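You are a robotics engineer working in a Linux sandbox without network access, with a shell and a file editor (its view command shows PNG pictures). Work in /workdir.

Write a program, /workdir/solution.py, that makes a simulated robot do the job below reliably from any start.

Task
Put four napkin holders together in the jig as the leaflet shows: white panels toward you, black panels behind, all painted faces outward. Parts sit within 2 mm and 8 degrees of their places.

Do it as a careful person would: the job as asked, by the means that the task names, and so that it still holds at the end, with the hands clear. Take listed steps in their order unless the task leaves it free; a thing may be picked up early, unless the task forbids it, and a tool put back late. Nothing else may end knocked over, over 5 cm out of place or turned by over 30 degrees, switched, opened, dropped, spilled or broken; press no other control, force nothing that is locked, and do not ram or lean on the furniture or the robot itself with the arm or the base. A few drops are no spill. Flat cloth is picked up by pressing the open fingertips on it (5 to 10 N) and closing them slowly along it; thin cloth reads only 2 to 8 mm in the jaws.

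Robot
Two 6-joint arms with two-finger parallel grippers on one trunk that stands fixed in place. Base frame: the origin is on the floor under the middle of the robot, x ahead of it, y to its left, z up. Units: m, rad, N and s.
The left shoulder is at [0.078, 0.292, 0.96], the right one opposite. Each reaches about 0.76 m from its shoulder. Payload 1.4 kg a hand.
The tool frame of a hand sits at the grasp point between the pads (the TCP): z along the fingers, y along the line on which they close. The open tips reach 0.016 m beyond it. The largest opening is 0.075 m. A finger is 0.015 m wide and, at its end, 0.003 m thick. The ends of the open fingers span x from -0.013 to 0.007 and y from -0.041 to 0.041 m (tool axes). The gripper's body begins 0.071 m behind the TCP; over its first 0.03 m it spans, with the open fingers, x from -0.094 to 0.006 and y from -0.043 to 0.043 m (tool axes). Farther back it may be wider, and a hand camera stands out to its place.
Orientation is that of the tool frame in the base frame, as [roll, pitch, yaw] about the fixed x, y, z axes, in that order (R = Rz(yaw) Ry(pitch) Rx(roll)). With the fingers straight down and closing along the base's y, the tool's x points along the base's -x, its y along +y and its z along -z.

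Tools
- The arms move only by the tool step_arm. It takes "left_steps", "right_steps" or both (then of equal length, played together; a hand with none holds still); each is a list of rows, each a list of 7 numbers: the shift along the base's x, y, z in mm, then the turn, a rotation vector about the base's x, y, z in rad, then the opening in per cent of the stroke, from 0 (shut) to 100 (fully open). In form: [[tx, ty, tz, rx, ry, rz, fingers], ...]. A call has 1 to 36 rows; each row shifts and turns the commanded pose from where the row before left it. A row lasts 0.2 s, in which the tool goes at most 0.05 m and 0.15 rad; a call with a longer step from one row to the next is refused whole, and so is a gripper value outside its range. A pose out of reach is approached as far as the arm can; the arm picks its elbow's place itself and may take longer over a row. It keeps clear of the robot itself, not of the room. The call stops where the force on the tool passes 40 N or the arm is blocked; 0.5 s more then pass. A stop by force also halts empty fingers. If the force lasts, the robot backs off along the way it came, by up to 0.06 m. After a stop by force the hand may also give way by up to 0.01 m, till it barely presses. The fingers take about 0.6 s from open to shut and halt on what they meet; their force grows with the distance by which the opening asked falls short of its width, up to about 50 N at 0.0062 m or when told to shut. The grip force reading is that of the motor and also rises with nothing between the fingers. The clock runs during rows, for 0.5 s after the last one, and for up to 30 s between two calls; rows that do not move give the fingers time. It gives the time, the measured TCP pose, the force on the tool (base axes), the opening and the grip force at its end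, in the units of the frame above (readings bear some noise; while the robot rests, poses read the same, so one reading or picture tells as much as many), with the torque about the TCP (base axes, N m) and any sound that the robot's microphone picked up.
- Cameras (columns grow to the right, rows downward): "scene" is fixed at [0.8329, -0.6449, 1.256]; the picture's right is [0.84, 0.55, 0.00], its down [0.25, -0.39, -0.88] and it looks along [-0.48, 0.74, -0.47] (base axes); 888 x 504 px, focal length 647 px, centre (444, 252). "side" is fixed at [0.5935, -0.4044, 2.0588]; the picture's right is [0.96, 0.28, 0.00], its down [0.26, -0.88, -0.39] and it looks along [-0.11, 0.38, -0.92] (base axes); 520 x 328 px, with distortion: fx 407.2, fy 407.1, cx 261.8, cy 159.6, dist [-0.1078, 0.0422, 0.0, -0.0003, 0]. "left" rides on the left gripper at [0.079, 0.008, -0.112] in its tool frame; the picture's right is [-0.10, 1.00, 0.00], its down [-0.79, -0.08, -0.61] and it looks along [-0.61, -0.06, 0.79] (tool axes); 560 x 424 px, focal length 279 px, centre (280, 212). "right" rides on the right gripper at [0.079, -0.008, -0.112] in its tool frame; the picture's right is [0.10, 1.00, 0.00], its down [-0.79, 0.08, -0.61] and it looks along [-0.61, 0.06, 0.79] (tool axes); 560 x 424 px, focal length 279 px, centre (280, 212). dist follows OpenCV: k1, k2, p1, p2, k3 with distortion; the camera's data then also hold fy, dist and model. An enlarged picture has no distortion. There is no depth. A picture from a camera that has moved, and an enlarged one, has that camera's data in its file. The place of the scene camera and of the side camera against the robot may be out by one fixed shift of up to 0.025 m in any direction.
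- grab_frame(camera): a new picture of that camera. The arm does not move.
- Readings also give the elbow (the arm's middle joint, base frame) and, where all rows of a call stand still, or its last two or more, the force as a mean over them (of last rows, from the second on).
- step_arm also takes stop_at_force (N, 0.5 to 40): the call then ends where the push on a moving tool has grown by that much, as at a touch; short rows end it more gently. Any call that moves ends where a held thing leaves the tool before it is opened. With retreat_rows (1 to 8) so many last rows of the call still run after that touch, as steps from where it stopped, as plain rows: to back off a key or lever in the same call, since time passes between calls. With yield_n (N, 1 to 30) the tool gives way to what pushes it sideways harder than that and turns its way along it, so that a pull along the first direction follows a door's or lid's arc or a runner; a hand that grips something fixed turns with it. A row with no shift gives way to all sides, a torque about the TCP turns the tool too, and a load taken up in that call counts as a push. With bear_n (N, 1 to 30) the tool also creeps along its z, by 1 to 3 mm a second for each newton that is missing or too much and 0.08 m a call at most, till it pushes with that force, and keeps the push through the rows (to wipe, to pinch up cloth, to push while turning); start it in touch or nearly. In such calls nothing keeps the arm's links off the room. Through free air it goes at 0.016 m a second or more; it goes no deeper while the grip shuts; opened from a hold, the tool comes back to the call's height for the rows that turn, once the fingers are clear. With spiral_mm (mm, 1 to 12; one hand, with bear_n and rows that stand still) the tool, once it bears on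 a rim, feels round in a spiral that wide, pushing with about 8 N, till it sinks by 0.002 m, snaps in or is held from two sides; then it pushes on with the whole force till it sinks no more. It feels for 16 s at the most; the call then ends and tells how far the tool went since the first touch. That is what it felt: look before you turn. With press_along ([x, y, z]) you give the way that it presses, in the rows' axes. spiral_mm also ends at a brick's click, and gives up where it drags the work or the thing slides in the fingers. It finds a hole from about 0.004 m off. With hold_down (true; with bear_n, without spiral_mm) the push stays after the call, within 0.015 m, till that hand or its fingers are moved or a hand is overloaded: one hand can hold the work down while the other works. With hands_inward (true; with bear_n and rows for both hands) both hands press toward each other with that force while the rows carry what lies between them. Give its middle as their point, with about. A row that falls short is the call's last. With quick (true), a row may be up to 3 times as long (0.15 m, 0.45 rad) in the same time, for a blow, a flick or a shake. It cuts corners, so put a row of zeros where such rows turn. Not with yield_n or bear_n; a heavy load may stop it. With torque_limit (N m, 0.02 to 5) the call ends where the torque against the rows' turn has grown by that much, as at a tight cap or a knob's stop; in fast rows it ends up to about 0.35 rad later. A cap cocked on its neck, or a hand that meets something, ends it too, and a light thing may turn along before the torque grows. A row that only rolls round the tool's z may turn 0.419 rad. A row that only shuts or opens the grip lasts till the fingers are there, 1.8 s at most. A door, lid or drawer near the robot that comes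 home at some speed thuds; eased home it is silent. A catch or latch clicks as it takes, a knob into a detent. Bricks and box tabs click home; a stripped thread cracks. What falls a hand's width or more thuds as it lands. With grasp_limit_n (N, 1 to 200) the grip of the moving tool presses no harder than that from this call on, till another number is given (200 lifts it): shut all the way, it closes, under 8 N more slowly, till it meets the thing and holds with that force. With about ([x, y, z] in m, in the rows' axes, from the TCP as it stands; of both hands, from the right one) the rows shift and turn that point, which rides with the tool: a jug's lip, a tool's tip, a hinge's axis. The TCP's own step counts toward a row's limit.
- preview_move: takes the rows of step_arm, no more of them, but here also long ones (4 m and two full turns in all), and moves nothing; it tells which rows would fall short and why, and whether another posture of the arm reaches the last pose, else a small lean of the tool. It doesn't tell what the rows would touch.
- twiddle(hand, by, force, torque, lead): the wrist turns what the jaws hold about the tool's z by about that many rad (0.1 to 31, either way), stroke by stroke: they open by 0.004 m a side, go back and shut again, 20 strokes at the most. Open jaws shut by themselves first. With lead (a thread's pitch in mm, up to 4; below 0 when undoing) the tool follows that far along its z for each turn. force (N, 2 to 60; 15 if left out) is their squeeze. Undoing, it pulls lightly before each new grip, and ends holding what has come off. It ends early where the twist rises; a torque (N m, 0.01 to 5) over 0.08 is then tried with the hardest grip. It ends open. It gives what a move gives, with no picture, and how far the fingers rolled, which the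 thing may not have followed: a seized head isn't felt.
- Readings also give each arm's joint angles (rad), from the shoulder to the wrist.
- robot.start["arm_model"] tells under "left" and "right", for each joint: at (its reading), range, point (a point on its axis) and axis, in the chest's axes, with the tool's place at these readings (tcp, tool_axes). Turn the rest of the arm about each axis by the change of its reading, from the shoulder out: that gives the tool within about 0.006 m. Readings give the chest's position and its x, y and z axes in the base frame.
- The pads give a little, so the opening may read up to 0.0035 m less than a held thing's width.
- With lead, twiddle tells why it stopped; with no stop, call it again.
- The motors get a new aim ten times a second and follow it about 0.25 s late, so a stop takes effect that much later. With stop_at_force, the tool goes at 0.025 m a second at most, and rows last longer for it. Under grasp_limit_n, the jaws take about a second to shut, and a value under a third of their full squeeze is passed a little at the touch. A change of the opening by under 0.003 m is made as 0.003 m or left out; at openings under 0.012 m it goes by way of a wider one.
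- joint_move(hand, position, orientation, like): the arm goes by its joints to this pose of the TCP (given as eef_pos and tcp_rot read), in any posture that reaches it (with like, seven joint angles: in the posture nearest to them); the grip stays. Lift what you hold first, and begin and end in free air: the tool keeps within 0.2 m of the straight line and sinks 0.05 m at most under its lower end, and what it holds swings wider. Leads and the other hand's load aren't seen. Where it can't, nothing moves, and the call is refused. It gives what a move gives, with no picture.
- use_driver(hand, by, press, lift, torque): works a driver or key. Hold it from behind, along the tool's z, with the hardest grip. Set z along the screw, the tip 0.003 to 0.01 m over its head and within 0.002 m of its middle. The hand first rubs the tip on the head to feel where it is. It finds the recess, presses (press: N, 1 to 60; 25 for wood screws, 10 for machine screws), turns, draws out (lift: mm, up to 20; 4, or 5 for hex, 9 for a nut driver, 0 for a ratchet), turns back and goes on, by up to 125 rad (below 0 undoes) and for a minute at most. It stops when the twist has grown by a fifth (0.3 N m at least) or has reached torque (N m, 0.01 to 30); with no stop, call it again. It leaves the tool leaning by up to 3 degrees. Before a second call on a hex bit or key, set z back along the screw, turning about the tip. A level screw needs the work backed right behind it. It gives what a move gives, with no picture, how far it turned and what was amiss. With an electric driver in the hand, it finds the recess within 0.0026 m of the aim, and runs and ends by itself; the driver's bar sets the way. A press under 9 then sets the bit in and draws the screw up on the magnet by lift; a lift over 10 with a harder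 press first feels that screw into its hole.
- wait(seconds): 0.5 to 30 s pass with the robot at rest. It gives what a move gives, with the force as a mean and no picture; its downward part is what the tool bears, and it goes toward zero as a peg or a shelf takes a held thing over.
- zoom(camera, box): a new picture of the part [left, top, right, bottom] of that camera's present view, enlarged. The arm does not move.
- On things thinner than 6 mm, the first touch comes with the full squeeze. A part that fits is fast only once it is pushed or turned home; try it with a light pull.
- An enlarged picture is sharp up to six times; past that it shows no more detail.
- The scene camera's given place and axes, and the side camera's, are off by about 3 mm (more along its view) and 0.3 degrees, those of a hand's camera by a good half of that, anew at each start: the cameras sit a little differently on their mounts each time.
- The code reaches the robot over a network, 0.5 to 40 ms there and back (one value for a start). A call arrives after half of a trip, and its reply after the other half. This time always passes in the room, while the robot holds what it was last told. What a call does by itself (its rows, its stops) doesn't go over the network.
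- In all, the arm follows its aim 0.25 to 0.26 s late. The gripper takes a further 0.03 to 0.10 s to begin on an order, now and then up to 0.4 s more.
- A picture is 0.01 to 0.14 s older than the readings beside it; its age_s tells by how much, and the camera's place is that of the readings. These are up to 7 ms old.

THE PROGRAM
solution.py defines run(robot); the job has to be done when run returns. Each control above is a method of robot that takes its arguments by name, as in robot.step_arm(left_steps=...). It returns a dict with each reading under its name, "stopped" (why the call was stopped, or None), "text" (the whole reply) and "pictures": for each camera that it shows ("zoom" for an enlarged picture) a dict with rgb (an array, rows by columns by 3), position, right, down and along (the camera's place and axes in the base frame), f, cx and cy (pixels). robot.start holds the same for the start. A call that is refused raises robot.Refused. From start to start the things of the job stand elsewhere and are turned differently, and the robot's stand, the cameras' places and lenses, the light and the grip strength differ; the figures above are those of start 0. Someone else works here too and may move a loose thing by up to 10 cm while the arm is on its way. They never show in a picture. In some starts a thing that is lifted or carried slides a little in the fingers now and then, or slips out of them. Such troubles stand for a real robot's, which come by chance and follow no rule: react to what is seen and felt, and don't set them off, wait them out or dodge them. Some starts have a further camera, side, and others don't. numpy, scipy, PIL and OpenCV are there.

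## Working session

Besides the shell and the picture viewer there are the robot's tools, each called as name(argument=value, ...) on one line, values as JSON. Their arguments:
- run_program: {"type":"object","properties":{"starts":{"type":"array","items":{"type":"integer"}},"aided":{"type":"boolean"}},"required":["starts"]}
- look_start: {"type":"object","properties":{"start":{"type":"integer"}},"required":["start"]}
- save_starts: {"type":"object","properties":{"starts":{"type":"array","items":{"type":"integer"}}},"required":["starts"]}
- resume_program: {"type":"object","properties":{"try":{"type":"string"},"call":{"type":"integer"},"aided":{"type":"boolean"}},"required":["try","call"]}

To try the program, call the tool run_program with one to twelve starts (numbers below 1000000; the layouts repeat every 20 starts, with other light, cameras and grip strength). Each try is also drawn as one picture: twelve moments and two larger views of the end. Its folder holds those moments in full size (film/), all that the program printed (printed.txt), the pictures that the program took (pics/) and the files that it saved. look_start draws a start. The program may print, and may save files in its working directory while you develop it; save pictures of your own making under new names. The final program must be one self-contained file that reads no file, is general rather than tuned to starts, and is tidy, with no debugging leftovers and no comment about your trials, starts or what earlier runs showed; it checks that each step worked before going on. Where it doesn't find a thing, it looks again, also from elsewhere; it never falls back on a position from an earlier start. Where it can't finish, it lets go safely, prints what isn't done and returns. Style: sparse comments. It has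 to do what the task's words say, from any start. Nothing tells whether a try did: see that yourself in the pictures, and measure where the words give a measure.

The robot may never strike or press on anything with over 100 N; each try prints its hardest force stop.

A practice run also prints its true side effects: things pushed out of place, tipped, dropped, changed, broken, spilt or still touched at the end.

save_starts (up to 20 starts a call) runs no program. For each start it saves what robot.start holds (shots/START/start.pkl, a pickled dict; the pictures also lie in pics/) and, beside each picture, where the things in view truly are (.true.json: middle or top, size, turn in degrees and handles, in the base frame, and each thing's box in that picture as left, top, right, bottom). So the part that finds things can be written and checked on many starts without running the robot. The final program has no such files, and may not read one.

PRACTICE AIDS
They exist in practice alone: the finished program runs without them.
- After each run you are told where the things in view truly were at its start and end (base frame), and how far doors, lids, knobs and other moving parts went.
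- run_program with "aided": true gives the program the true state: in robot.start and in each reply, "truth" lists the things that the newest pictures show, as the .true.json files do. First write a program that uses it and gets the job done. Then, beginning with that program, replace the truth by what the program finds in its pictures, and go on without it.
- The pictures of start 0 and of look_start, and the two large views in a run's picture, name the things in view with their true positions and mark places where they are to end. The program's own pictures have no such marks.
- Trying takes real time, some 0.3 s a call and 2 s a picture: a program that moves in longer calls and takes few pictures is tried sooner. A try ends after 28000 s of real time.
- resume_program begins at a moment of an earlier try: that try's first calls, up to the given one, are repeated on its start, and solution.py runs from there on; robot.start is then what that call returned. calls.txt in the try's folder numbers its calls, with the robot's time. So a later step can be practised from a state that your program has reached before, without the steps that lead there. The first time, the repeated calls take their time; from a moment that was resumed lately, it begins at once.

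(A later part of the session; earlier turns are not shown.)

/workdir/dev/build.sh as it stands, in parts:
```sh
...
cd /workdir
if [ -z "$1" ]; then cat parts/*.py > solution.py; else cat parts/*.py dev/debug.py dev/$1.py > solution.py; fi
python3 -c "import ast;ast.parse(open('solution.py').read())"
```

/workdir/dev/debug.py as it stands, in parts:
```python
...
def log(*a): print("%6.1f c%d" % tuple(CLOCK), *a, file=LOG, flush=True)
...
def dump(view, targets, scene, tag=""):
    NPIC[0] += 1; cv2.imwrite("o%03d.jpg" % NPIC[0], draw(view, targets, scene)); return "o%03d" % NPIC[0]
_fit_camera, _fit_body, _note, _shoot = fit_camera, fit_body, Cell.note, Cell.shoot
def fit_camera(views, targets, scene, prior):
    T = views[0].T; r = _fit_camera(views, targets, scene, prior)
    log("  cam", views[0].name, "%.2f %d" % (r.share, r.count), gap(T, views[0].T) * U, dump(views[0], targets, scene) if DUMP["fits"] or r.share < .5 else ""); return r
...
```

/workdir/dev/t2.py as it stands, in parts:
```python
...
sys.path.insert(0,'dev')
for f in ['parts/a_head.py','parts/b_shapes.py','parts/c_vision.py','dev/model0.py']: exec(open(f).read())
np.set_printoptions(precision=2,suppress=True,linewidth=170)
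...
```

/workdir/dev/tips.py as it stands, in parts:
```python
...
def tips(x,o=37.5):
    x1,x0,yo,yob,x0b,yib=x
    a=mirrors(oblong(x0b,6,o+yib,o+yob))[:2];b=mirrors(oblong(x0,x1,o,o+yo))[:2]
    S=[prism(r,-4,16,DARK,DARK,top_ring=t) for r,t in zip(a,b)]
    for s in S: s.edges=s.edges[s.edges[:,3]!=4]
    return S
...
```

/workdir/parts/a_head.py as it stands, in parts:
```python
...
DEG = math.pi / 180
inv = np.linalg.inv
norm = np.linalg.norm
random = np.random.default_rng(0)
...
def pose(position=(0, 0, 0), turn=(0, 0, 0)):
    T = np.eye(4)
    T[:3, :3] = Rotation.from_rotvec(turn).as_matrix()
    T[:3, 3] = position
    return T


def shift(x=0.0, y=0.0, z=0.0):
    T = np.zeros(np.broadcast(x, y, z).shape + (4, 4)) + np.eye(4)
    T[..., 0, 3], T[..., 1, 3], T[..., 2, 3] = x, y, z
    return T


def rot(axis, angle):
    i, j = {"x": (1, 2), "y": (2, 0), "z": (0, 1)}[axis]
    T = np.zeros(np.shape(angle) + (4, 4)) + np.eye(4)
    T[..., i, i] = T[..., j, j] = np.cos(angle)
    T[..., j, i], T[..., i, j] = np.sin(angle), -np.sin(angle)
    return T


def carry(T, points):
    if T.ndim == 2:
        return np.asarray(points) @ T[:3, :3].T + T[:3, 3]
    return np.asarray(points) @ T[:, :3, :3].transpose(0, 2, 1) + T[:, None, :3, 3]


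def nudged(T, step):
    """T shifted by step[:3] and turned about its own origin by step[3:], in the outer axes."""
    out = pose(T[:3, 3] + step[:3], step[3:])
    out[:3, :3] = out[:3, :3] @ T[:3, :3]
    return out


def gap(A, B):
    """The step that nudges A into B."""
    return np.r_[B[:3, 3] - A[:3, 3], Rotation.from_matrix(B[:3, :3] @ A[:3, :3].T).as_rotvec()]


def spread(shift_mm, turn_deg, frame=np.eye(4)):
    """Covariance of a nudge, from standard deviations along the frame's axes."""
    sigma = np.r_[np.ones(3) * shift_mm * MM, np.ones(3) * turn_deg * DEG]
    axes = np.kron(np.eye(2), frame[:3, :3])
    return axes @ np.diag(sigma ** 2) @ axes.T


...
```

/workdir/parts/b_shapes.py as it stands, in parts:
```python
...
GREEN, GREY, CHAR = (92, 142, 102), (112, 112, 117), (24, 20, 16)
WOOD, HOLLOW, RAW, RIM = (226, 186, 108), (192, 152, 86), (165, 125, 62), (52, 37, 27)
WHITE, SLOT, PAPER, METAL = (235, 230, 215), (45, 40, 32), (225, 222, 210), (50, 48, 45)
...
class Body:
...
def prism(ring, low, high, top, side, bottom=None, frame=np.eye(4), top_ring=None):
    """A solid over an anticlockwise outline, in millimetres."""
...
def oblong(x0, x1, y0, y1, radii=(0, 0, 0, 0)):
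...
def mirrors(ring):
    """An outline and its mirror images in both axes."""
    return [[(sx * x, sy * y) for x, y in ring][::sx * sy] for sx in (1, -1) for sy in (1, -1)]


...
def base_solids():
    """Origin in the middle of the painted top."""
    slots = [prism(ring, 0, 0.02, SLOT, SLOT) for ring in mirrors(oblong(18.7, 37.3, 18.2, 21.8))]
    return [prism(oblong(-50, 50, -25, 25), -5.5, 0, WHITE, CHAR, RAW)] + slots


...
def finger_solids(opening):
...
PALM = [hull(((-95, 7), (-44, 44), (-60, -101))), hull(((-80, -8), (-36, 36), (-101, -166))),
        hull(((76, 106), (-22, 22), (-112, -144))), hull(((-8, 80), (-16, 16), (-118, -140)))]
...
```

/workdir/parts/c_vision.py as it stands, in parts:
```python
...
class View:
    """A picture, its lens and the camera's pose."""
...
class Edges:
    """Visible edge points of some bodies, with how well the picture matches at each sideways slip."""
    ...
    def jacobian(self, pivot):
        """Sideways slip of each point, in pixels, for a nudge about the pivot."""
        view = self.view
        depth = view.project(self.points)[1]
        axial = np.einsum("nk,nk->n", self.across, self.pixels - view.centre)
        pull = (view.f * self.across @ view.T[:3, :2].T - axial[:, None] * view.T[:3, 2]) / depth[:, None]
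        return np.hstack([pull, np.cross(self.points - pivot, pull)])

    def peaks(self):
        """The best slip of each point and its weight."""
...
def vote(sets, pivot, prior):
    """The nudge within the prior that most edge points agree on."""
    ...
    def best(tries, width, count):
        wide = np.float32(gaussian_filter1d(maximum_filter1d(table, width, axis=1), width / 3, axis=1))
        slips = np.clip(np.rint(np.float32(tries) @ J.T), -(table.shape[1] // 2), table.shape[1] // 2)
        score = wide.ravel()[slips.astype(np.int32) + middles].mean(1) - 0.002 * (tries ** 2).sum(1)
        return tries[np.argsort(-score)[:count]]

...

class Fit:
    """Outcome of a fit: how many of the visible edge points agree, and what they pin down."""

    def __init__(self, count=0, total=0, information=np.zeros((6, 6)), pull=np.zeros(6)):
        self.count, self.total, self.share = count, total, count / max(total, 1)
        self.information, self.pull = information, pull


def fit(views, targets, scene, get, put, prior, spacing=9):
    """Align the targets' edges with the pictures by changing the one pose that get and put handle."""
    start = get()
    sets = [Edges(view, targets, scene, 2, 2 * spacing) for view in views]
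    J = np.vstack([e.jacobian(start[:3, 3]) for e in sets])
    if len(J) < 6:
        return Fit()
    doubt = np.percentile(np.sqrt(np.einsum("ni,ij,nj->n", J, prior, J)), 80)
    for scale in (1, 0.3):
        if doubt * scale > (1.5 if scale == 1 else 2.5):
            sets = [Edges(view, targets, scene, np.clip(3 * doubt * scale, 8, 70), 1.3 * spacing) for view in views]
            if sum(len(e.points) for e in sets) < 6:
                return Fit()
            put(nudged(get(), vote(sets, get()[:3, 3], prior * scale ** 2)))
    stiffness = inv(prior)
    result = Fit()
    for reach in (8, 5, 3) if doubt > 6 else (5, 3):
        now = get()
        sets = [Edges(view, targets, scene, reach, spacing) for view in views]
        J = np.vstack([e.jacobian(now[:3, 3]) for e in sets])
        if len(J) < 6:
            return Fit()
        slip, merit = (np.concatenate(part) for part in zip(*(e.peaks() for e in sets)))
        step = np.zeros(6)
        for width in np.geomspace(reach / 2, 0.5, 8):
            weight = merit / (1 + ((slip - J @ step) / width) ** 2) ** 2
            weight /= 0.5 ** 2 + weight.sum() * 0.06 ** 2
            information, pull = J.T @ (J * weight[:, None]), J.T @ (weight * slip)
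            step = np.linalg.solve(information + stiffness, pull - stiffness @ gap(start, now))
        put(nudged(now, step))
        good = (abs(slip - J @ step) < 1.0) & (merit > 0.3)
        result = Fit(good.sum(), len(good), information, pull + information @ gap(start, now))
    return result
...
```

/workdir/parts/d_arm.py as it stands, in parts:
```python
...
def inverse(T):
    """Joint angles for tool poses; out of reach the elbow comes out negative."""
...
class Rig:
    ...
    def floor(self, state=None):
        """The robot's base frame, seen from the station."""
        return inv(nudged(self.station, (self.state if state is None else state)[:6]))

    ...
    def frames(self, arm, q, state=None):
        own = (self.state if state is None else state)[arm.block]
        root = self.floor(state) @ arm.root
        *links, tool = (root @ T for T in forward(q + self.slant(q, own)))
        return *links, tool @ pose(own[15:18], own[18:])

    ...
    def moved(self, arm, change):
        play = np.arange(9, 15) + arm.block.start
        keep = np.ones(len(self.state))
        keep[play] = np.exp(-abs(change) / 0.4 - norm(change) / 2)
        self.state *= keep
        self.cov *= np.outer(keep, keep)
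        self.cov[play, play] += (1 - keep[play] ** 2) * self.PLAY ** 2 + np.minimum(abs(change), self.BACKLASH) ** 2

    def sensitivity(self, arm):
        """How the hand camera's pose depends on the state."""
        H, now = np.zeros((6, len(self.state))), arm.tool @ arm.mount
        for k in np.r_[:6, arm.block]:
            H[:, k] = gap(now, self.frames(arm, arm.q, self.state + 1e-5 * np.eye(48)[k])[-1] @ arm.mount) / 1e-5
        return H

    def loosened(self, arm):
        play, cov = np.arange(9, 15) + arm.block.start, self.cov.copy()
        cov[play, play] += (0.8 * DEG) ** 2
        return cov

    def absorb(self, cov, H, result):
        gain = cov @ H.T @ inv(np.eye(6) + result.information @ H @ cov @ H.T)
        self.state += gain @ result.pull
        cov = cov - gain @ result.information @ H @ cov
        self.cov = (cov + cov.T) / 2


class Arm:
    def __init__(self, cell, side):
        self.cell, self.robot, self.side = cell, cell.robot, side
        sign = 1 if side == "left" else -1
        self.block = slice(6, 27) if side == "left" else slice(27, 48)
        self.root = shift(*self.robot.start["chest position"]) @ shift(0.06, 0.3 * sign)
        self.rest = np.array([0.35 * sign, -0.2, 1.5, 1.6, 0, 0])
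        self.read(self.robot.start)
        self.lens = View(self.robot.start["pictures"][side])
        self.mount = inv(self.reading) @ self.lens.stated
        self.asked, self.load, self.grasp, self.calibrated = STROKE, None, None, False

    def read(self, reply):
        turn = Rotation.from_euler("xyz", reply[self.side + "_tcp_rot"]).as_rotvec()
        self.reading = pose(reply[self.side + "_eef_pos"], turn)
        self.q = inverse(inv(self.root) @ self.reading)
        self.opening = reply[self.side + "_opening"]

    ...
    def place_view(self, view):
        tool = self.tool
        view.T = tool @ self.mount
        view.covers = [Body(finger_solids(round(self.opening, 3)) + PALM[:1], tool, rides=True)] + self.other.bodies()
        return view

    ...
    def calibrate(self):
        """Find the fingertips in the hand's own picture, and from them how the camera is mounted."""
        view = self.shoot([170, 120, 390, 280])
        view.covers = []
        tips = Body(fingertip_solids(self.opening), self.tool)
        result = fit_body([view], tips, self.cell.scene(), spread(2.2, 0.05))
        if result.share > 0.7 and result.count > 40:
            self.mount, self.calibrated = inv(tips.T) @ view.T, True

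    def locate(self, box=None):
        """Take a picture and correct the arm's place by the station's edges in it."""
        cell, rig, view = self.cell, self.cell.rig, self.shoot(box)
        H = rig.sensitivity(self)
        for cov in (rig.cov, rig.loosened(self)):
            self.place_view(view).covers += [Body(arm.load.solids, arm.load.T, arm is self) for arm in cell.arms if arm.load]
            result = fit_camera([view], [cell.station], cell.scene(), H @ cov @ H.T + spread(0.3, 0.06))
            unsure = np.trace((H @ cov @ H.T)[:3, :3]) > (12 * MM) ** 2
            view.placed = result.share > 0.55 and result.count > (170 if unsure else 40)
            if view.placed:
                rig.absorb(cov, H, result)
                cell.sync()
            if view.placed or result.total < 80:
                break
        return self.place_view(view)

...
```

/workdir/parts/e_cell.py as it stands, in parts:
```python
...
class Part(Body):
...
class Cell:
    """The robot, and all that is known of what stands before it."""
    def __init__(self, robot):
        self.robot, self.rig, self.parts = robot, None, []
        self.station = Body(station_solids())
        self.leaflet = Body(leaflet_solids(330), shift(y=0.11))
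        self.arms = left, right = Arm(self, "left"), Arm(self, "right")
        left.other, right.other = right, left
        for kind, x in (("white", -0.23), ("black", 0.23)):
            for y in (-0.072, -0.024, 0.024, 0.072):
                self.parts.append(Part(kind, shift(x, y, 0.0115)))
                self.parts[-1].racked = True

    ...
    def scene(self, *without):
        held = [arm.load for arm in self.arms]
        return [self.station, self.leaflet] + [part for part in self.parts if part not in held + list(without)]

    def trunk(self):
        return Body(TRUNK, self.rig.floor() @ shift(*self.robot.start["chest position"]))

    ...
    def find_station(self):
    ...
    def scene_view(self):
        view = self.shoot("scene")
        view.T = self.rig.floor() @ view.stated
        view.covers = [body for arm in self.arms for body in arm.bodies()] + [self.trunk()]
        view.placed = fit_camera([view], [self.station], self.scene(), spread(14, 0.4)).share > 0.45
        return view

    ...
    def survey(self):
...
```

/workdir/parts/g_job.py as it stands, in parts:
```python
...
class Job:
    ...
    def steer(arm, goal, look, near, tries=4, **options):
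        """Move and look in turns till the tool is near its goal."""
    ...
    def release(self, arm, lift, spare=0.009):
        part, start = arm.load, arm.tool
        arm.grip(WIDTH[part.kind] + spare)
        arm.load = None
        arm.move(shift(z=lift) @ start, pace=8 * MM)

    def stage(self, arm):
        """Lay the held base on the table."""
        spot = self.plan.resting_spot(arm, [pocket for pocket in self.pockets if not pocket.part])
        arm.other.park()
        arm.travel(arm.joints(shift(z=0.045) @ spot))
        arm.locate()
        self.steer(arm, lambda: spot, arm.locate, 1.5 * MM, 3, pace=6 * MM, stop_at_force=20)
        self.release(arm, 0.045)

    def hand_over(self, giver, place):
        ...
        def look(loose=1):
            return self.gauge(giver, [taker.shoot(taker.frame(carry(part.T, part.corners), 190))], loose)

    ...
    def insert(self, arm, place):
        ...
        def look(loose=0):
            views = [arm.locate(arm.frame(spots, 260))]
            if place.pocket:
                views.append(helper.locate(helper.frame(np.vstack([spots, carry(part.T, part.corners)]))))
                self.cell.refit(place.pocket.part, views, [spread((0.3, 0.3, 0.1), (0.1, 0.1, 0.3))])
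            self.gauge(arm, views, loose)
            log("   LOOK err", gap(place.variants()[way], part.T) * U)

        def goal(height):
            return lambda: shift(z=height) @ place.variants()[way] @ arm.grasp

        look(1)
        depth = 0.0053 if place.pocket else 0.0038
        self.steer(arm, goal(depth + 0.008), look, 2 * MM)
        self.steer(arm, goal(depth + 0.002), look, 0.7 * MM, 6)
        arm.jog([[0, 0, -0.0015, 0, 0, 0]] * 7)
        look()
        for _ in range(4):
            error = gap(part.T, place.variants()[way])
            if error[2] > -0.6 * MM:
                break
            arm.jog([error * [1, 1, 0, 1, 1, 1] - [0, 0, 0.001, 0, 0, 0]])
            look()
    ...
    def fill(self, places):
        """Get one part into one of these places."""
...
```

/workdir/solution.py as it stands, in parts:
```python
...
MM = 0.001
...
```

```bash
cd /workdir && cat > dev/lib.py <<'EOF'
import glob, json, pickle, sys, time, os
for f in sorted(glob.glob('/workdir/parts/*.py')): exec(open(f).read())
from PIL import Image
np.set_printoptions(precision=2, suppress=True, linewidth=170)
U = np.repeat([1000, 1 / DEG], 3)
def six(T): return gap(np.eye(4), T) * U
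def picture(path):
    p = json.load(open(path[:-4] + '.json')); p['rgb'] = np.array(Image.open(path).convert('RGB')); return p
class Fake:
    def __init__(s, start): s.start = pickle.load(open(f'/workdir/shots/{start}/start.pkl', 'rb'))
EOF
cat > dev/t_err.py <<'EOF'
exec(open('dev/lib.py').read())
run=sys.argv[1]; st=int(run.split('start')[1])
cell=Cell(Fake(st%20)); cell.find_station(); rig=cell.rig
print(six(rig.station))
out=[]
for side,arm in zip(('left','right'),cell.arms):
    last=None
    for f in sorted(glob.glob(f'{run}/pics/*_{side}.png')):
        v=View(picture(f)); q=inverse(inv(arm.root)@v.stated@inv(arm.mount))
        if last is not None and abs(q-last).max()<.1: continue
        last=q; arm.q=q; arm.opening=.06
        H=rig.sensitivity(arm); best=None
        for k in range(8):
            arm.place_view(v); T0=v.T
            v.covers=[Body(finger_solids(.06)+PALM[:1],arm.tool,rides=True)]
            if k:
                v.T=nudged(T0,random.normal(size=6)*np.repeat([.012,.015],3)); v.covers[0].T=v.T@inv(arm.mount)
            r=fit_camera([v],[cell.station],cell.scene()[:1]+cell.parts,H@rig.cov@H.T+spread(9,1.5))
            if best is None or r.count>best[0].count: best=r,v.T
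            if r.share>.7: break
        r,T=best
        print(os.path.basename(f),(q/DEG).round(),'%.2f %d'%(r.share,r.count),(gap(T0,T)*U).round(1))
        if r.share>.5 and r.count>80:
            out.append((side,q,T,r.information))
            r.pull=r.information@gap(T0,T); rig.moved(arm,np.ones(6)); rig.absorb(rig.cov,H,r); rig.moved(arm,np.ones(6))
    print((rig.state[arm.block]/DEG).round(1))
pickle.dump((rig.station,out),open(f'tmp/err_{st}.pkl','wb'))
EOF
time python3 dev/t_err.py runs/010_start18
```

```text
[ 479.44 -305.18  740.     -0.     -0.    -90.17]
000_left.png [ 9.  7. 89. 84. -0.  9.] 0.69 84 [15.6  2.2 16.7  0.2  3.7  1.4]
009_left.png [-48.  55.  24.  70.  11. -97.] 0.86 343 [ -1.4  11.2 -17.   -1.5   1.7  -0.8]
250_left.png [-23.  69.  32.  33.  18.  18.] 0.84 93 [-0.4 -0.9  1.4  0.1 -0.1 -0.1]
[ 0.4  0.4 -1.1  1.1 -2.  -0.3  0.6 -0.2  0.8 -0.  -0.  -0.   0.   0.   0.  -0.  -0.  -0.  -0.1 -0.1  0. ]
000_right.png [-18.  -6.  92.  94.  -0. -19.] 0.87 342 [-13.7   4.6  -3.    0.3   1.   -3.4]
017_right.png [-23.   6.  86.  83. -10. 100.] 0.88 229 [ 1.4 -0.7 -1.4  0.1 -0.5 -0. ]
023_right.png [ 27.  32.  73.  64. -14. 100.] 0.73 193 [ 2.4  5.6 -2.5  0.5 -0.8 -0.3]
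026_right.png [-51.  36.  66.  55.  -3. 104.] 0.87 188 [ 6.7  1.6  1.7 -0.3  1.6 -0.2]
031_right.png [-10.  45.  66.  64.   4.  45.] 0.85 326 [ 1.7 -0.   1.2  0.2  0.3 -0.1]
034_right.png [-12.  51.  61.  64.   6.  43.] 0.81 322 [-0.8  0.3  0.9  0.1  0.3  0.2]
058_right.png [-14.  29.  92.  56.   8.  72.] 0.76 259 [ 0.4 -0.9 -0.7  0.2  0.  -0. ]
100_right.png [ 49.  56.  47.  68.  -4. -46.] 0.74 184 [-0.4  1.4  0.5 -0.2 -0.9  0.1]
104_right.png [ 46.  59.  37.  71. -14. -48.] 0.71 157 [-1.5 -0.6  1.3  0.2 -0.6  0.3]
112_right.png [ 45.  59.  44.  62. -14. -49.] 0.76 207 [-0.5 -0.6  0.6  0.2 -0.4  0.1]
137_right.png [-3. 44. 68. 65. 20. 83.] 0.65 259 [-0.4 -0.1  0.3  0.1  0.2  0.1]
178_right.png [-50.  68.  24.  70.  28.  47.] 0.38 23 [ 2.5 -0.2 -3.6  0.4  0.3 -0. ]
209_right.png [  1.  46.  66.  74. -38. -96.] 0.86 438 [ 0.7 -1.7 -0.1  0.5  0.2 -0.2]
241_right.png [  4.  44.  68.  71. -30. -90.] 0.86 430 [ 1.6 -0.5 -0.4  0.2  0.3 -0.2]
[-0.3 -0.1  0.4 -0.6 -0.6  3.1  0.6  0.   0.5 -0.  -0.   0.  -0.  -0.  -0.  -0.   0.1  0.1 -0.   0.2 -0. ]
real	0m4.998s
user	0m8.820s
sys	0m0.096s
```

```bash
cd /workdir && sed -e 's/  */ /g' runs/010_start18/log.txt | sed -n '1,52p' | cut -c1-175
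```

```text
 0.0 c0 fit - ['start'] 0.86 721 moved [-4.82 4.41 4.68 0.03 -0.13 -0.17] at [-4.82 4.41 4.68 0.03 -0.13 -0.17] o001
 0.0 c0 fit - ['start'] 0.86 715 moved [-0. 0.03 0.03 0.02 -0. -0.01] at [-4.82 4.44 4.71 0.05 -0.14 -0.17] o002
 0.0 c1 cam s1 0.85 347 [ 0.69 0.56 -6.93 -0.03 0.14 -0.01] o003
 0.0 c1 fit - ['s1'] 0.57 63 moved [-7.6 9.28 0.67 0.16 -0.06 -1.49] at [ -7.6 187.28 0.67 0.16 -0.06 -4.49] o004
 0.0 c1 fit - ['s1'] 0.52 56 moved [51.02 4. -0.05 -0.38 0.46 -8.59] at [ 51.02 114. -0.05 -0.38 0.46 -8.59] o005
 3.1 c2 r 7 cmd [ 0. 23.2 41.8 13.7 -2.6 -20.1] got [ -1.7 22.4 41. 13.2 -2.7 -20.1] F [ 0. 0. -1.] open 75.0 
 4.0 c3 r 2 cmd [ 1.7 0.8 0.8 0.4 0.1 -0. ] got [ 2.6 1.6 1. 0.6 0.1 -0.2] F [-0. -1. -1.] open 75.0 
 15.9 c5 l 54 cmd [544.4 100.1 15. 3.8 -38.6 40.8] got [542.6 102.6 16.8 -0.2 -33.9 45. ] F [4. 4. 2.] open 75.0 
 16.9 c6 l 2 cmd [ 1.8 -2.5 -1.8 -0.3 -0. 0.1] got [ 2.2 -4.6 -3.6 -0.4 0.1 -0.2] F [2. 3. 0.] open 75.0 
 16.9 c7 cam l7 0.87 340 [13.64 16.33 -7.51 0.3 2.42 1.78] o006
 16.9 c7 fit base ['l7'] 1.00 75 moved [-0.52 0.02 3.58 -0.56 -0.02 1.1 ] at [83.73 31.84 25.08 -0.55 0.13 31.1 ] o007
 16.9 c7 fit base ['l7'] 1.00 75 moved [-0.12 -0.03 0.09 -0.12 -0. -0.1 ] at [83.62 31.81 25.17 -0.67 0.16 31. ] o008
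 16.9 c7 fit base ['l7'] 0.96 43 moved [ 8.33 -2.33 7.65 2.44 -0.05 1.94] at [-373.45 -47.05 22.15 2.44 -0.05 1.94] o009
 16.9 c7 fit base ['l7'] 0.93 43 moved [ 0.11 -0.09 0.45 -0.08 -0.35 -0.11] at [-373.34 -47.14 22.6 2.36 -0.41 1.83] o010
 16.9 c7 fit base ['l7'] 0.26 10 moved [ -2.6 -4.83 0.28 -12. 16.33 -2.13] at [111.55 48.41 24.78 -6.63 19.45 32.51] o011
 16.9 c7 fit base ['l7'] 0.26 6 moved [-0.34 0.01 -0.54 -0.19 -1.49 0.34] at [111.21 48.42 24.24 -7.28 18.03 32.7 ] o012
 16.9 c8 fit - ['l8z'] 0.93 78 moved [-1.79 1.76 -1.99 0. 0.01 -0.02] at [-102.54 -50.03 218.41 -145.06 55.86 -29.14] o013
 16.9 c9 cam l9 0.86 322 [-1.2 3.04 1.39 -0.04 -0.16 0.17] o014
 16.9 c9 fit - ['s1', 'l9'] 0.51 109 moved [ 2.65 1.74 0.49 0.14 0.13 -1.21] at [ -7.35 179.74 0.49 0.14 0.13 -4.21] o015 o016
 16.9 c9 fit - ['s1', 'l9'] 0.52 111 moved [-0.74 -7.55 -0.08 -0. 0.09 0.12] at [ -8.34 179.73 0.59 0.15 0.03 -4.37] o017 o018
 16.9 c9 fit base ['l9'] 0.99 73 moved [-1.6 -2.68 -1.35 0.21 -0.43 -0.22] at [82.01 29.13 23.82 -0.58 -0.31 30.78] o019
 16.9 c9 fit base ['l9'] 0.93 43 moved [11.83 -2.89 12.26 2.76 0.15 1.72] at [-378.23 -48.9 20.76 2.76 0.15 1.72] o020
 16.9 c9 fit base ['l9'] 0.94 45 moved [ 0.46 -0.14 0.55 -0.16 -0.08 0.02] at [-377.77 -49.04 21.32 2.6 0.07 1.74] o021
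 31.4 c11 l 58 cmd [-570.6 -154.8 75.3 4.3 42.3 -17. ] got [-592.3 -95.2 83.2 3.2 40.9 -22.6] F [ 1. -1. -1.] open 75.0 
 37.1 c12 r 26 cmd [-21.8 112.5 -61.4 -9. 30.5 -99.1] got [ -21.4 111.8 -60.7 -7.4 27.2 -100. ] F [-0. -1. 0.] open 75.0 
 37.1 c13 cam r13 0.89 204 [ 49.45 -39.93 1.11 -1.54 0.75 -4.49] o022
 37.1 c13 fit base ['r13'] 0.98 86 moved [-0.87 6.1 0.37 -0.43 0.78 0.04] at [81.15 35.22 24.18 -0.78 0.57 30.82] o023
 37.1 c14 fit - ['r14z'] 0.90 77 moved [-0.57 -1.78 2.45 0. 0. 0. ] at [ 59.75 -70.31 245.95 -51.65 -162.04 -5.57] o024
 37.1 c15 cam r15 0.86 202 [ 1.84 -5.99 0.72 0.44 -0.17 0.03] o025
 37.1 c15 fit - ['s1', 'l9', 'r15'] 0.62 172 moved [ 0.29 2.51 0.51 0.17 -0.02 -0.96] at [ -9.71 180.51 0.51 0.17 -0.02 -3.96] o026 o027 o028
 37.1 c15 fit - ['s1', 'l9', 'r15'] 0.66 184 moved [-1.47 0.69 -0.16 -0.05 -0.08 0.37] at [ -9.81 180.42 0.43 0.11 -0.05 -4. ] o029 o030 o031
 37.1 c15 fit base ['r15'] 0.97 85 moved [ 2.62 -1.48 -0.67 0.07 0.47 0.26] at [83.76 33.75 23.51 -0.59 1.01 31.09] o032
 43.8 c16 r 23 cmd [-340.2 44.8 -84. 6.8 4. 50.4] got [-322.7 92.2 -88.1 7.9 3.1 49.8] F [1. 0. 1.] open 75.0 
 44.7 c17 r 2 cmd [-1.3 -0.4 -0.5 -0.2 0. 0.4] got [-2. 0. -0.8 -0.4 0.2 0.4] F [ 1. -2. -0.] open 75.0 
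 44.7 c18 cam r18 0.25 65 [-5.45 -3.95 -4.52 -1.74 0.76 0.17] o033
 44.7 c18 cam r18 0.47 125 [-10.31 -6.93 5.85 -1.37 1.19 -0.17] o034
 44.7 c18 fit base ['r18'] 0.00 0 moved [0. 0. 0. 0. 0. 0.] at [83.76 33.75 23.51 -0.59 1.01 31.09] o035
 44.7 c18 fit base ['r18'] 0.00 0 moved [0. 0. 0. 0. 0. 0.] at [83.76 33.75 23.51 -0.59 1.01 31.09] o036
 44.7 c18 fit base ['r18'] 1.00 69 moved [-0.21 0.2 -0.15 0.8 -0.73 -1.12] at [-272.48 213.65 5.35 0.47 -1. 43.88] o037
 44.7 c18 fit base ['r18'] 1.00 57 moved [-0.03 -0.12 -0.05 0.08 -0.2 0.02] at [-272.51 213.52 5.3 0.47 -1.22 43.9 ] o038
 44.7 c18 fit base ['r18'] 1.00 74 moved [-1.05 -2.71 7.39 4.88 -3.09 1.81] at [-358.77 10.67 15.89 4.88 -3.09 1.81] o039
 44.7 c18 fit base ['r18'] 1.00 74 moved [ 0.02 -0.06 0.5 0.24 1.23 0.2 ] at [-358.75 10.6 16.4 5.14 -1.85 1.96] o040
 50.6 c19 r 23 cmd [651.1 -3.2 1.8 7.5 -10.5 -84.8] got [632.2 -92.6 -0.1 6.9 -13.7 -83.8] F [ 0. 0. -2.] open 75.0 
 50.6 c20 cam r20 0.69 125 [-0.5 -2.25 8.81 0.89 0.09 -0.24] o041
 50.6 c20 fit base ['r20'] 0.00 0 moved [0. 0. 0. 0. 0. 0.] at [83.76 33.75 23.51 -0.59 1.01 31.09] o042
 50.6 c20 fit base ['r20'] 0.00 0 moved [0. 0. 0. 0. 0. 0.] at [83.76 33.75 23.51 -0.59 1.01 31.09] o043
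 50.6 c20 fit base ['r20'] 0.00 0 moved [0. 0. 0. 0. 0. 0.] at [-272.51 213.52 5.3 0.47 -1.22 43.9 ] o044
 50.6 c20 fit base ['r20'] 0.00 0 moved [0. 0. 0. 0. 0. 0.] at [-272.51 213.52 5.3 0.47 -1.22 43.9 ] o045
 50.6 c20 fit base ['r20'] 0.00 0 moved [0. 0. 0. 0. 0. 0.] at [-358.75 10.6 16.4 5.14 -1.85 1.96] o046
 50.6 c20 fit base ['r20'] 0.00 0 moved [0. 0. 0. 0. 0. 0.] at [-358.75 10.6 16.4 5.14 -1.85 1.96] o047
 50.6 c20 fit base ['r20'] 0.98 61 moved [-6.06 3.43 13.69 -3.14 7.2 -1.26] at [ 459.9 -120.82 19.19 9.71 5.85 163.39] o048
 50.6 c20 fit base ['r20'] 1.00 62 moved [-0.34 0.18 0.66 0.68 0.35 -0.1 ] at [ 459.57 -120.64 19.86 10.35 4.94 163.33] o049
```

```bash
cd /workdir && python3 - <<'EOF'
import json,glob
seen=set()
for s in (18,4):
  for f in glob.glob(f'shots/{s}/pics/*scene.true.json'):
    d=json.load(open(f))
    for t in (d if isinstance(d,list) else d.get('things',d)):
        k=t['name']
        if k not in seen or k=='white base': print(s,{a:b for a,b in t.items() if a!='box'})
        seen.add(k)
EOF
```

```text
18 {'name': 'white panel', 'centre': [0.393, -0.07, 0.783], 'size': [0.1, 0.003, 0.074], 'yaw': -90.0, 'tilt': 0, 'foot_top_z': [0.746, 0.82]}
18 {'name': 'white base', 'centre': [0.419, 0.075, 0.758], 'size': [0.1, 0.05, 0.006], 'yaw': -88.0, 'tilt': 0, 'foot_top_z': [0.755, 0.76]}
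18 {'name': 'white base', 'centre': [0.623, -0.012, 0.743], 'size': [0.1, 0.05, 0.006], 'yaw': -46.0, 'tilt': 0, 'foot_top_z': [0.74, 0.745]}
18 {'name': 'black panel', 'centre': [0.392, -0.53, 0.783], 'size': [0.1, 0.004, 0.074], 'yaw': -90.0, 'tilt': 0, 'foot_top_z': [0.746, 0.82]}
18 {'name': 'white base', 'centre': [0.394, -0.76, 0.751], 'size': [0.1, 0.05, 0.006], 'yaw': -106.0, 'tilt': 9, 'foot_top_z': [0.74, 0.762]}
18 {'name': 'white base', 'centre': [0.499, -0.385, 0.759], 'size': [0.1, 0.05, 0.006], 'yaw': 121.0, 'tilt': 0, 'foot_top_z': [0.756, 0.762]}
4 {'name': 'white base', 'centre': [0.375, 0.072, 0.759], 'size': [0.1, 0.05, 0.006], 'yaw': -50.0, 'tilt': 0, 'foot_top_z': [0.756, 0.762]}
4 {'name': 'white base', 'centre': [0.315, 0.405, 0.743], 'size': [0.1, 0.05, 0.006], 'yaw': -137.0, 'tilt': 0, 'foot_top_z': [0.74, 0.745]}
4 {'name': 'white base', 'centre': [0.505, -0.034, 0.758], 'size': [0.1, 0.05, 0.006], 'yaw': 169.0, 'tilt': 4, 'foot_top_z': [0.752, 0.764]}
4 {'name': 'white base', 'centre': [0.549, -0.263, 0.743], 'size': [0.1, 0.05, 0.006], 'yaw': 103.0, 'tilt': 0, 'foot_top_z': [0.74, 0.745]}
```

```bash
cd /workdir && python3 - <<'EOF'
import re
p='parts/c_vision.py'; s=open(p).read()
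a=s.index('class Fit:'); 
s=s[:a]+'''class Fit:
    """Outcome of a fit: how many of the visible edge points agree, and what they pin down."""

    def __init__(self, count=0, total=0, information=None):
        self.count, self.total, self.share, self.information = count, total, count / max(total, 1), information


def fit(views, targets, scene, mover, put, prior, spacing):
    """Align the targets' edges with the pictures by giving the mover, a body or a view, new poses through put."""
    start, sense = mover.T, -1 if mover in views else 1
    sets = [Edges(view, targets, scene, 2, 2 * spacing) for view in views]
    J = np.vstack([e.jacobian(start[:3, 3]) for e in sets])
    if len(J) < 6:
        return Fit()
    doubt = np.percentile(np.sqrt(np.einsum("ni,ij,nj->n", J, prior, J)), 80)
    for scale in (1, 0.3):
        if doubt * scale > (1.5 if scale == 1 else 2.5):
            sets = [Edges(view, targets, scene, np.clip(3 * doubt * scale, 8, 70), 1.3 * spacing) for view in views]
            if sum(len(e.points) for e in sets) < 6:
                return Fit()
            put(nudged(mover.T, sense * vote(sets, mover.T[:3, 3], prior * scale ** 2)))
    stiffness = inv(prior)
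    for reach in (8, 5, 3) if doubt > 6 else (5, 3):
        sets = [Edges(view, targets, scene, reach, spacing) for view in views]
        J = sense * np.vstack([e.jacobian(mover.T[:3, 3]) for e in sets])
        if len(J) < 6:
            return Fit()
        slip, merit = (np.concatenate(part) for part in zip(*(e.peaks() for e in sets)))
        step = np.zeros(6)
        for width in np.geomspace(reach / 2, 0.5, 8):
            weight = merit / (1 + ((slip - J @ step) / width) ** 2) ** 2
            weight /= 0.5 ** 2 + weight.sum() * 0.06 ** 2
            information = J.T @ (J * weight[:, None])
            step = np.linalg.solve(information + stiffness, J.T @ (weight * slip) - stiffness @ gap(start, mover.T))
        put(nudged(mover.T, step))
    good = (abs(slip - J @ step) < 1.0) & (merit > 0.3)
    return Fit(good.sum(), len(good), information)


def fit_body(views, body, scene, prior):
    scene = scene if body in scene else scene + [body]
    return fit(views, [body], scene, body, lambda T: setattr(body, "T", T), prior, 6)


def fit_camera(view, targets, scene, prior):
    """Correct the camera's pose. What rides with the camera goes along."""
    def put(T):
        for cover in view.covers:
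            if cover.rides:
                cover.T = T @ inv(view.T) @ cover.T
        view.T = T

    return fit([view], targets, scene, view, put, prior, 9)
'''
open(p,'w').write(s)

p='parts/d_arm.py'; s=open(p).read()
a=s.index('    def sensitivity'); b=s.index('class Arm:')
s=s[:a]+'''    def sensitivity(self, arm):
        """How the hand camera's pose depends on the state."""
        def camera(state):
            return self.frames(arm, arm.q, state)[-1] @ arm.mount

        H, plain = np.zeros((6, len(self.state))), camera(0 * self.state)
        for k in np.r_[:6, arm.block]:
            H[:, k] = gap(plain, camera(1e-5 * np.eye(len(self.state))[k])) / 1e-5
        return H

    def loosened(self, arm, angle):
        play, cov = np.arange(9, 15) + arm.block.start, self.cov.copy()
        cov[play, play] += angle ** 2
        return cov

    def absorb(self, arm, cov, H, camera, information):
        gain = cov @ H.T @ inv(np.eye(6) + information @ H @ cov @ H.T) @ information
        before = self.state
        for _ in range(4):
            self.state = before + gain @ (gap(arm.tool @ arm.mount, camera) + H @ (self.state - before))
        cov = cov - gain @ H @ cov
        self.cov = (cov + cov.T) / 2


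'''+s[b:]
s=s.replace('''            self.mount, self.calibrated = inv(tips.T) @ view.T, True
''','''            self.mount, self.calibrated = inv(tips.T) @ view.T, True
            self.cell.rig.cov = self.cell.rig.loosened(self, 0.5 * DEG)
''')
s=s.replace('''        for cov in (rig.cov, rig.loosened(self)):
''','''        for doubt in (0.03 * DEG, 0.7 * DEG, 1.5 * DEG):
            cov = rig.loosened(self, doubt)
''')
s=s.replace('fit_camera([view], [cell.station]','fit_camera(view, [cell.station]').replace('rig.absorb(cov, H, result)','rig.absorb(self, cov, H, view.T, result.information)')
open(p,'w').write(s)
p='parts/e_cell.py'; s=open(p).read()
s=s.replace('fit_camera([view], [self.station]','fit_camera(view, [self.station]')
open(p,'w').write(s)
p='dev/debug.py'; s=open(p).read()
s=s.replace('''def fit_camera(views, targets, scene, prior):
    T = views[0].T; r = _fit_camera(views, targets, scene, prior)''','''def fit_camera(view, targets, scene, prior):
    views = [view]; T = view.T; r = _fit_camera(view, targets, scene, prior)''')
open(p,'w').write(s)
EOF
cat > dev/t_dims.py <<'EOF'
exec(open('dev/lib.py').read())
def shape_fit(items, build, D, keys, its=(6,4,3,3)):
    """items: (views, body, scene, prior). Joint fit of dims and poses."""
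    for reach in its:
        data=[]
        sol=build(D); c0=np.vstack([s.corners for s in sol])
        dC=np.stack([(np.vstack([s.corners for s in build({**D,k:D[k]+.01})])-c0)/.01 for k in keys],-1)
        off=0;E=[]
        for s in sol: E.append(s.edges[:,:2]+off); off+=len(s.corners)
        E=np.vstack(E);A=c0[E[:,0]];B=c0[E[:,1]]-A
        for views,body,scene,prior in items:
            body.solids=sol; Js=[];rs=[];ms=[]
            for v in views:
                e=Edges(v,[body],scene+[body],reach,5)
                if len(e.points)<5: continue
                sl,m=e.peaks();J=e.jacobian(body.T[:3,3]);P=carry(inv(body.T),e.points)
                t=np.clip(np.einsum('nek,ek->ne',P[:,None]-A,B)/(B**2).sum(1),0,1)
                k=norm(P[:,None]-A-t[...,None]*B,axis=2).argmin(1);t=t[np.arange(len(k)),k]
                dP=dC[E[k,0]]*(1-t)[:,None,None]+dC[E[k,1]]*t[:,None,None]
                Js.append(np.hstack([J,np.einsum('nk,nkp->np',J[:,:3]@body.T[:3,:3],dP)]));rs.append(sl);ms.append(m)
            data.append((np.vstack(Js),np.concatenate(rs),np.concatenate(ms),prior))
        x=np.zeros(len(keys));y=[np.zeros(6) for g in data]
        for width in np.geomspace(reach*.8,.7,8):
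            H=np.eye(len(keys))*1.;b=np.zeros(len(keys));L=[]
            for (J,r,m,prior),yy in zip(data,y):
                w=m/(1+((r-J@np.r_[yy,x])/width)**2)**2;F=J.T@(J*w[:,None]);f=J.T@(w*r);Fi=inv(F[:6,:6]+inv(prior))
                H+=F[6:,6:]-F[6:,:6]@Fi@F[:6,6:];b+=f[6:]-F[6:,:6]@Fi@f[:6];L.append((Fi,f[:6],F[:6,6:]))
            x=np.linalg.solve(H,b);y=[Fi@(f-F@x) for Fi,f,F in L]
        res=np.concatenate([(r-J@np.r_[yy,x])[m>.5] for (J,r,m,_),yy in zip(data,y)])
        for k,d in zip(keys,x): D[k]+=d
        for it,yy in zip(items,y): it[1].T=nudged(it[1].T,yy)
        print('%.2f'%np.median(abs(res)),{k:round(float(D[k]),2) for k in keys})
def base(D):
    slots=[prism(r,0,.02,SLOT,SLOT) for r in mirrors(oblong(D['SX']-D['SL']/2,D['SX']+D['SL']/2,D['SY']-D['SW']/2,D['SY']+D['SW']/2))]
    return [prism(oblong(-D['L']/2,D['L']/2,-D['W']/2,D['W']/2),-D['T'],0,WHITE,CHAR,RAW)]+slots
if __name__=='__main__':
    run='runs/010_start18'
    cell=Cell(Fake(18)); cell.find_station(); rig=cell.rig; arm=cell.arms[1]
    files=sorted(glob.glob(f'{run}/pics/*.png')); items=[]
    for i,f in enumerate(files):
        n=int(os.path.basename(f)[:3])
        if not f.endswith('right.png'): continue
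        v=View(picture(f)); q=inverse(inv(arm.root)@v.stated@inv(arm.mount)); rig.moved(arm,q-arm.q); arm.q=q; arm.opening=.07
        cell.shoot=lambda *a:v
        arm.locate()
        if v.placed and 'zoom' in files[min(i+1,len(files)-1)]:
            z=View(picture(files[i+1])); arm.place_view(z)
            T=shift(.0837,.034,.0215)@rot('z',31*DEG) if 30<n<46 else shift(.064,-.046,.0175) if 85<n<100 else None
            if T is None: continue
            b=Part('base',T); r=fit_body([z],b,cell.scene(),spread((3,3,.01),(.01,.01,2))); print(n,r.share,r.count,six(b.T))
            items.append(([z],b,cell.scene(),spread((1,1,.002),(.002,.002,1))))
    D=dict(L=100,W=50,T=5.5,SX=28,SY=20,SL=18.6,SW=3.6)
    shape_fit(items,base,D,list(D))
    for it in items: print(six(it[1].T))
EOF
python3 dev/t_dims.py
```

```text
31 0.7245508982035929 242 [84.93 34.1  21.5  -0.    0.   30.91]
34 0.7574850299401198 253 [84.93 33.94 21.5   0.   -0.   30.89]
38 0.7305389221556886 244 [84.85 33.94 21.5   0.   -0.   30.98]
41 0.7934131736526946 265 [84.8  33.99 21.5  -0.    0.   30.95]
44 0.7567567567567568 252 [84.96 33.87 21.5   0.   -0.   30.97]
91 0.6205673758865248 175 [ 63.42 -45.94  17.5    0.    -0.     0.03]
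0.12 {'L': 100.08, 'W': 50.17, 'T': 5.07, 'SX': 27.95, 'SY': 20.0, 'SL': 18.25, 'SW': 2.98}
0.12 {'L': 100.09, 'W': 50.2, 'T': 5.08, 'SX': 27.95, 'SY': 20.01, 'SL': 18.26, 'SW': 2.99}
0.13 {'L': 100.1, 'W': 50.18, 'T': 5.08, 'SX': 27.95, 'SY': 20.01, 'SL': 18.27, 'SW': 2.99}
0.12 {'L': 100.07, 'W': 50.2, 'T': 5.07, 'SX': 27.95, 'SY': 20.01, 'SL': 18.26, 'SW': 3.0}
[84.93 34.06 21.5  -0.    0.   30.98]
[84.92 33.91 21.5   0.   -0.   30.99]
[84.88 33.95 21.5   0.   -0.   31.04]
[84.86 33.92 21.5  -0.    0.   31.01]
[84.92 33.91 21.5  -0.   -0.   31.03]
[ 63.51 -46.18  17.5    0.    -0.     0.06]
```

```bash
cd /workdir && python3 - <<'EOF'
p='parts/b_shapes.py'; s=open(p).read()
s=s.replace("mirrors(oblong(18.7, 37.3, 18.2, 21.8))","mirrors(oblong(18.85, 37.15, 18.5, 21.5))").replace("prism(oblong(-50, 50, -25, 25), -5.5, 0, WHITE","prism(oblong(-50, 50, -25.1, 25.1), -5.1, 0, WHITE")
open(p,'w').write(s)
p='parts/e_cell.py'; s=open(p).read()
s=s.replace('''        self.robot, self.rig, self.parts = robot, None, []
''','''        self.robot, self.rig, self.parts = robot, None, []
        self.chest = shift(*robot.start["chest position"])
''').replace('self.rig.floor() @ shift(*self.robot.start["chest position"])','self.rig.floor() @ self.chest')
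open(p,'w').write(s)
p='parts/d_arm.py'; s=open(p).read()
s=s.replace('shift(*self.robot.start["chest position"]) @ shift(0.06','cell.chest @ shift(0.06')
open(p,'w').write(s)
p='parts/g_job.py'; s=open(p).read()
s=s.replace("0.0177","0.0175")
a=s.index('        self.steer(arm, goal(depth + 0.002)'); b=s.index('        self.release(arm, 0.045)\n        self.sight')
s=s[:a]+'''        self.steer(arm, goal(depth + 0.002), look, 1.0 * MM, 4)
        arm.step(np.zeros((3, 6)), bear_n=12, spiral_mm=3, press_along=[0, 0, -1])
        look()
'''+s[b:]
open(p,'w').write(s)
EOF
cat >> dev/debug.py <<'EOF'
def _step2(self, rows, **o):
    r = step(self, rows, **o)
    if "bear_n" in o: log("  TEXT", self.cell.reply["text"].split("time_s")[0][:330].replace("\n", " "), "...", self.cell.reply["text"][-200:].replace("\n", " "))
    return r
Arm.step = _step2
class _P(pickle.Pickler):
    def persistent_id(self, o): return "robot" if o is ROBOT[0] else None
    def reducer_override(self, o):
        if isinstance(o, View): return (_noview, ({k: v for k, v in o.__dict__.items() if k not in ("rgb", "covers")},))
        return NotImplemented
def _noview(d):
    v = View.__new__(View); v.__dict__.update(d); v.covers = []; v.rgb = np.zeros((v.size[1], v.size[0], 3), np.float32); return v
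class _U(pickle.Unpickler):
    def persistent_load(self, k): return ROBOT[0]
    def find_class(self, m, n): return globals()[n] if n in globals() and not m.startswith("numpy") else super().find_class(m, n)
ROBOT = [None]
def checkpoint(job):
    reply = job.cell.__dict__.pop("reply", None)
    with open("k%04d.pkl" % CLOCK[1], "wb") as f: _P(f).dump((job, list(CLOCK)))
    job.cell.reply = reply; log("CHECKPOINT")
def restore(text):
    import base64, io, zlib
    job, CLOCK[:] = _U(io.BytesIO(zlib.decompress(base64.b64decode(text)))).load(); return job
def _wrap(cls, name):
    f = getattr(cls, name)
    def g(self, *a, **k):
        checkpoint(self); log(name.upper(), *[getattr(x, "side", getattr(x, "kind", "")) for x in a]); return f(self, *a, **k)
    setattr(cls, name, g)
for _n in ("pick", "insert", "hand_over", "stage", "drag"):
    if hasattr(Job, _n): _wrap(Job, _n)
EOF
cat > dev/main_t.py <<'EOF'
def run(robot):
    DUMP["fits"]=True; ROBOT[0]=robot
    t=time.process_time()
    job=restore(STATE) if STATE else Job(robot); cell=job.cell
    try:
        if not STATE: cell.find_station();cell.survey()
        for k in range(sum(not p.part for p in job.pockets)):
            try:
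                if not job.fill([p for p in job.pockets if not p.part]): break
            except Setback as e: print("setback",e); log("SETBACK",e)
        for s in job.slots:
            if s.pocket.part and not s.part: job.fill([s])
    except Setback as e: print("SETBACK",e)
    except Exception: traceback.print_exc()
    print("cpu %.0f"%(time.process_time()-t))
EOF
cat > dev/build.sh <<'EOF'
#!/bin/bash
# dev/build.sh [main [checkpoint.pkl]] -> dev build with logging; no argument: final build
cd /workdir
if [ -z "$1" ]; then cat parts/*.py > solution.py; else
cat parts/*.py dev/debug.py dev/$1.py > solution.py
python3 -c "
import sys,zlib,base64
print('STATE=%r'%(base64.b64encode(zlib.compress(open(sys.argv[1],'rb').read())).decode() if len(sys.argv)>1 else ''))" $2 >> solution.py; fi
python3 -c "import ast;ast.parse(open('solution.py').read())"
EOF
cat > dev/lg.sh <<'EOF'
#!/bin/bash
# dev/lg.sh run pattern [from_call to_call] [width]
sed -e 's/  */ /g' -e 's/\[ /[/g' -e 's/ \]/]/g' -e 's/np.float64//g' $1/log.txt | awk -v a=${3:-0} -v b=${4:-99999} '{c=substr($2,2)+0; if(c>=a&&c<=b)print}' | grep -E "$2" | cut -c1-${5:-160}
EOF
chmod +x dev/lg.sh; dev/build.sh main_t
```

```text
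(no output)
```

run_program(starts=[18])

```text
start 18: the program ran to its end; ended at 65 s after 23 calls; force stops 0; side effects: none; picture: runs/011_start18/film.png
truly, at the start (base frame, m): white panel middle [0.393, -0.07, 0.783], turned -90.0 degrees; white panel middle [0.441, -0.07, 0.783], turned -90.0 degrees; white panel middle [0.489, -0.07, 0.783], turned -90.0 degrees; white panel middle [0.537, -0.07, 0.783], turned -90.0 degrees; white base middle [0.419, 0.075, 0.758], turned -88.0 degrees; white base middle [0.623, -0.012, 0.743], turned -46.0 degrees; black panel middle [0.392, -0.53, 0.783], turned -90.0 degrees; black panel middle [0.44, -0.53, 0.783], turned -90.0 degrees; black panel middle [0.488, -0.53, 0.783], turned -90.0 degrees; black panel middle [0.536, -0.53, 0.783], turned -90.0 degrees; white base middle [0.394, -0.76, 0.751], turned -106.0 degrees; white base middle [0.499, -0.385, 0.759], turned 121.0 degrees
truly, at the end (base frame, m): white panel middle [0.393, -0.07, 0.783], turned -90.0 degrees; white panel middle [0.441, -0.07, 0.783], turned -90.0 degrees; white panel middle [0.489, -0.07, 0.783], turned -90.0 degrees; white panel middle [0.537, -0.07, 0.783], turned -90.0 degrees; white base middle [0.419, 0.075, 0.758], turned -88.0 degrees; white base middle [0.623, -0.012, 0.743], turned -46.0 degrees; black panel middle [0.392, -0.53, 0.783], turned -90.0 degrees; black panel middle [0.44, -0.53, 0.783], turned -90.0 degrees; black panel middle [0.488, -0.53, 0.783], turned -90.0 degrees; black panel middle [0.536, -0.53, 0.783], turned -90.0 degrees; white base middle [0.394, -0.76, 0.751], turned -106.0 degrees; white base middle [0.499, -0.385, 0.759], turned 121.0 degrees
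Traceback (most recent call last):
  File "solution.py", line 1504, in run
    if not job.fill([p for p in job.pockets if not p.part]): break
           ~~~~~~~~^^^^^^^^^^^^^^^^^^^^^^^^^^^^^^^^^^^^^^^^
  File "solution.py", line 1411, in fill
    self.pick(arm, part, grip)
    ~~~~~~~~~^^^^^^^^^^^^^^^^^
  File "solution.py", line 1492, in g
    checkpoint(self); log(name.upper(), *[getattr(x, "side", getattr(x, "kind", "")) for x in a]); return f(self, *a, **k)
    ~~~~~~~~~~^^^^^^
  File "solution.py", line 1484, in checkpoint
    with open("k%04d.pkl" % CLOCK[1], "wb") as f: _P(f).dump((job, list(CLOCK)))
                                                  ~~~~~~~~~~^^^^^^^^^^^^^^^^^^^^
_pickle.PicklingError: Can't pickle <class '<run_path>.Job'>: import of module '<run_path>' failed
cpu 7
```

```bash
cd /workdir && python3 - <<'EOF'
p='dev/debug.py'; s=open(p).read()
s=s.replace('''    def persistent_id(self, o): return "robot" if o is ROBOT[0] else None''','''    def persistent_id(self, o):
        if (isinstance(o, type) or o is _noview) and globals().get(o.__name__) is o and o.__module__ == View.__module__: return o.__name__
        return "robot" if o is ROBOT[0] else None''')
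s=s.replace('''    def persistent_load(self, k): return ROBOT[0]
    def find_class(self, m, n): return globals()[n] if n in globals() and not m.startswith("numpy") else super().find_class(m, n)''','''    def persistent_load(self, k): return ROBOT[0] if k == "robot" else globals()[k]''')
open(p,'w').write(s)
EOF
dev/build.sh main_t; cd tmp && python3 - <<'EOF'
import runpy,pickle
g=runpy.run_path('../solution.py')
class F: start=pickle.load(open('../shots/18/start.pkl','rb'))
r=F(); g['ROBOT'][0]=r; j=g['Job'](r); j.cell.find_station(); g['checkpoint'](j)
import zlib,base64
j2=g['restore'](base64.b64encode(zlib.compress(open('k0000.pkl','rb').read()))); print(j2.cell.arms[0].tool, len(open('k0000.pkl','rb').read()))
EOF
```

```text
[[ 0.01 -1.   -0.01 -0.65]
 [-1.   -0.01 -0.   -0.17]
 [ 0.    0.01 -1.    0.21]
 [ 0.    0.    0.    1.  ]] 120619
```

run_program(starts=[18])

```text
start 18: the program ran to its end; ended at 451 s after 293 calls; force stops 0; side effects: none; picture: runs/012_start18/film.png
truly, at the start (base frame, m): white panel middle [0.393, -0.07, 0.783], turned -90.0 degrees; white panel middle [0.441, -0.07, 0.783], turned -90.0 degrees; white panel middle [0.489, -0.07, 0.783], turned -90.0 degrees; white panel middle [0.537, -0.07, 0.783], turned -90.0 degrees; white base middle [0.419, 0.075, 0.758], turned -88.0 degrees; white base middle [0.623, -0.012, 0.743], turned -46.0 degrees; black panel middle [0.392, -0.53, 0.783], turned -90.0 degrees; black panel middle [0.44, -0.53, 0.783], turned -90.0 degrees; black panel middle [0.488, -0.53, 0.783], turned -90.0 degrees; black panel middle [0.536, -0.53, 0.783], turned -90.0 degrees; white base middle [0.394, -0.76, 0.751], turned -106.0 degrees; white base middle [0.499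, -0.385, 0.759], turned 121.0 degrees
truly, at the end (base frame, m): white panel middle [0.393, -0.07, 0.783], turned -90.0 degrees; white panel middle [0.441, -0.07, 0.783], turned -90.0 degrees; white panel middle [0.489, -0.07, 0.783], turned -90.0 degrees; white panel middle [0.537, -0.07, 0.783], turned -90.0 degrees; white base middle [0.42, -0.236, 0.757], turned -89.0 degrees; white base middle [0.511, -0.236, 0.755], turned -90.0 degrees; black panel middle [0.392, -0.53, 0.783], turned -90.0 degrees; black panel middle [0.44, -0.53, 0.783], turned -90.0 degrees; black panel middle [0.488, -0.53, 0.783], turned -90.0 degrees; black panel middle [0.564, -0.238, 0.756], turned 89.0 degrees; white base middle [0.511, -0.364, 0.755], turned -90.0 degrees; white base middle [0.419, -0.364, 0.755], turned 90.0 degrees; leaflet middle [0.742, -0.298, 0.873], turned -94.0 degrees
SETBACK the black part is no longer where it was
cpu 36
```

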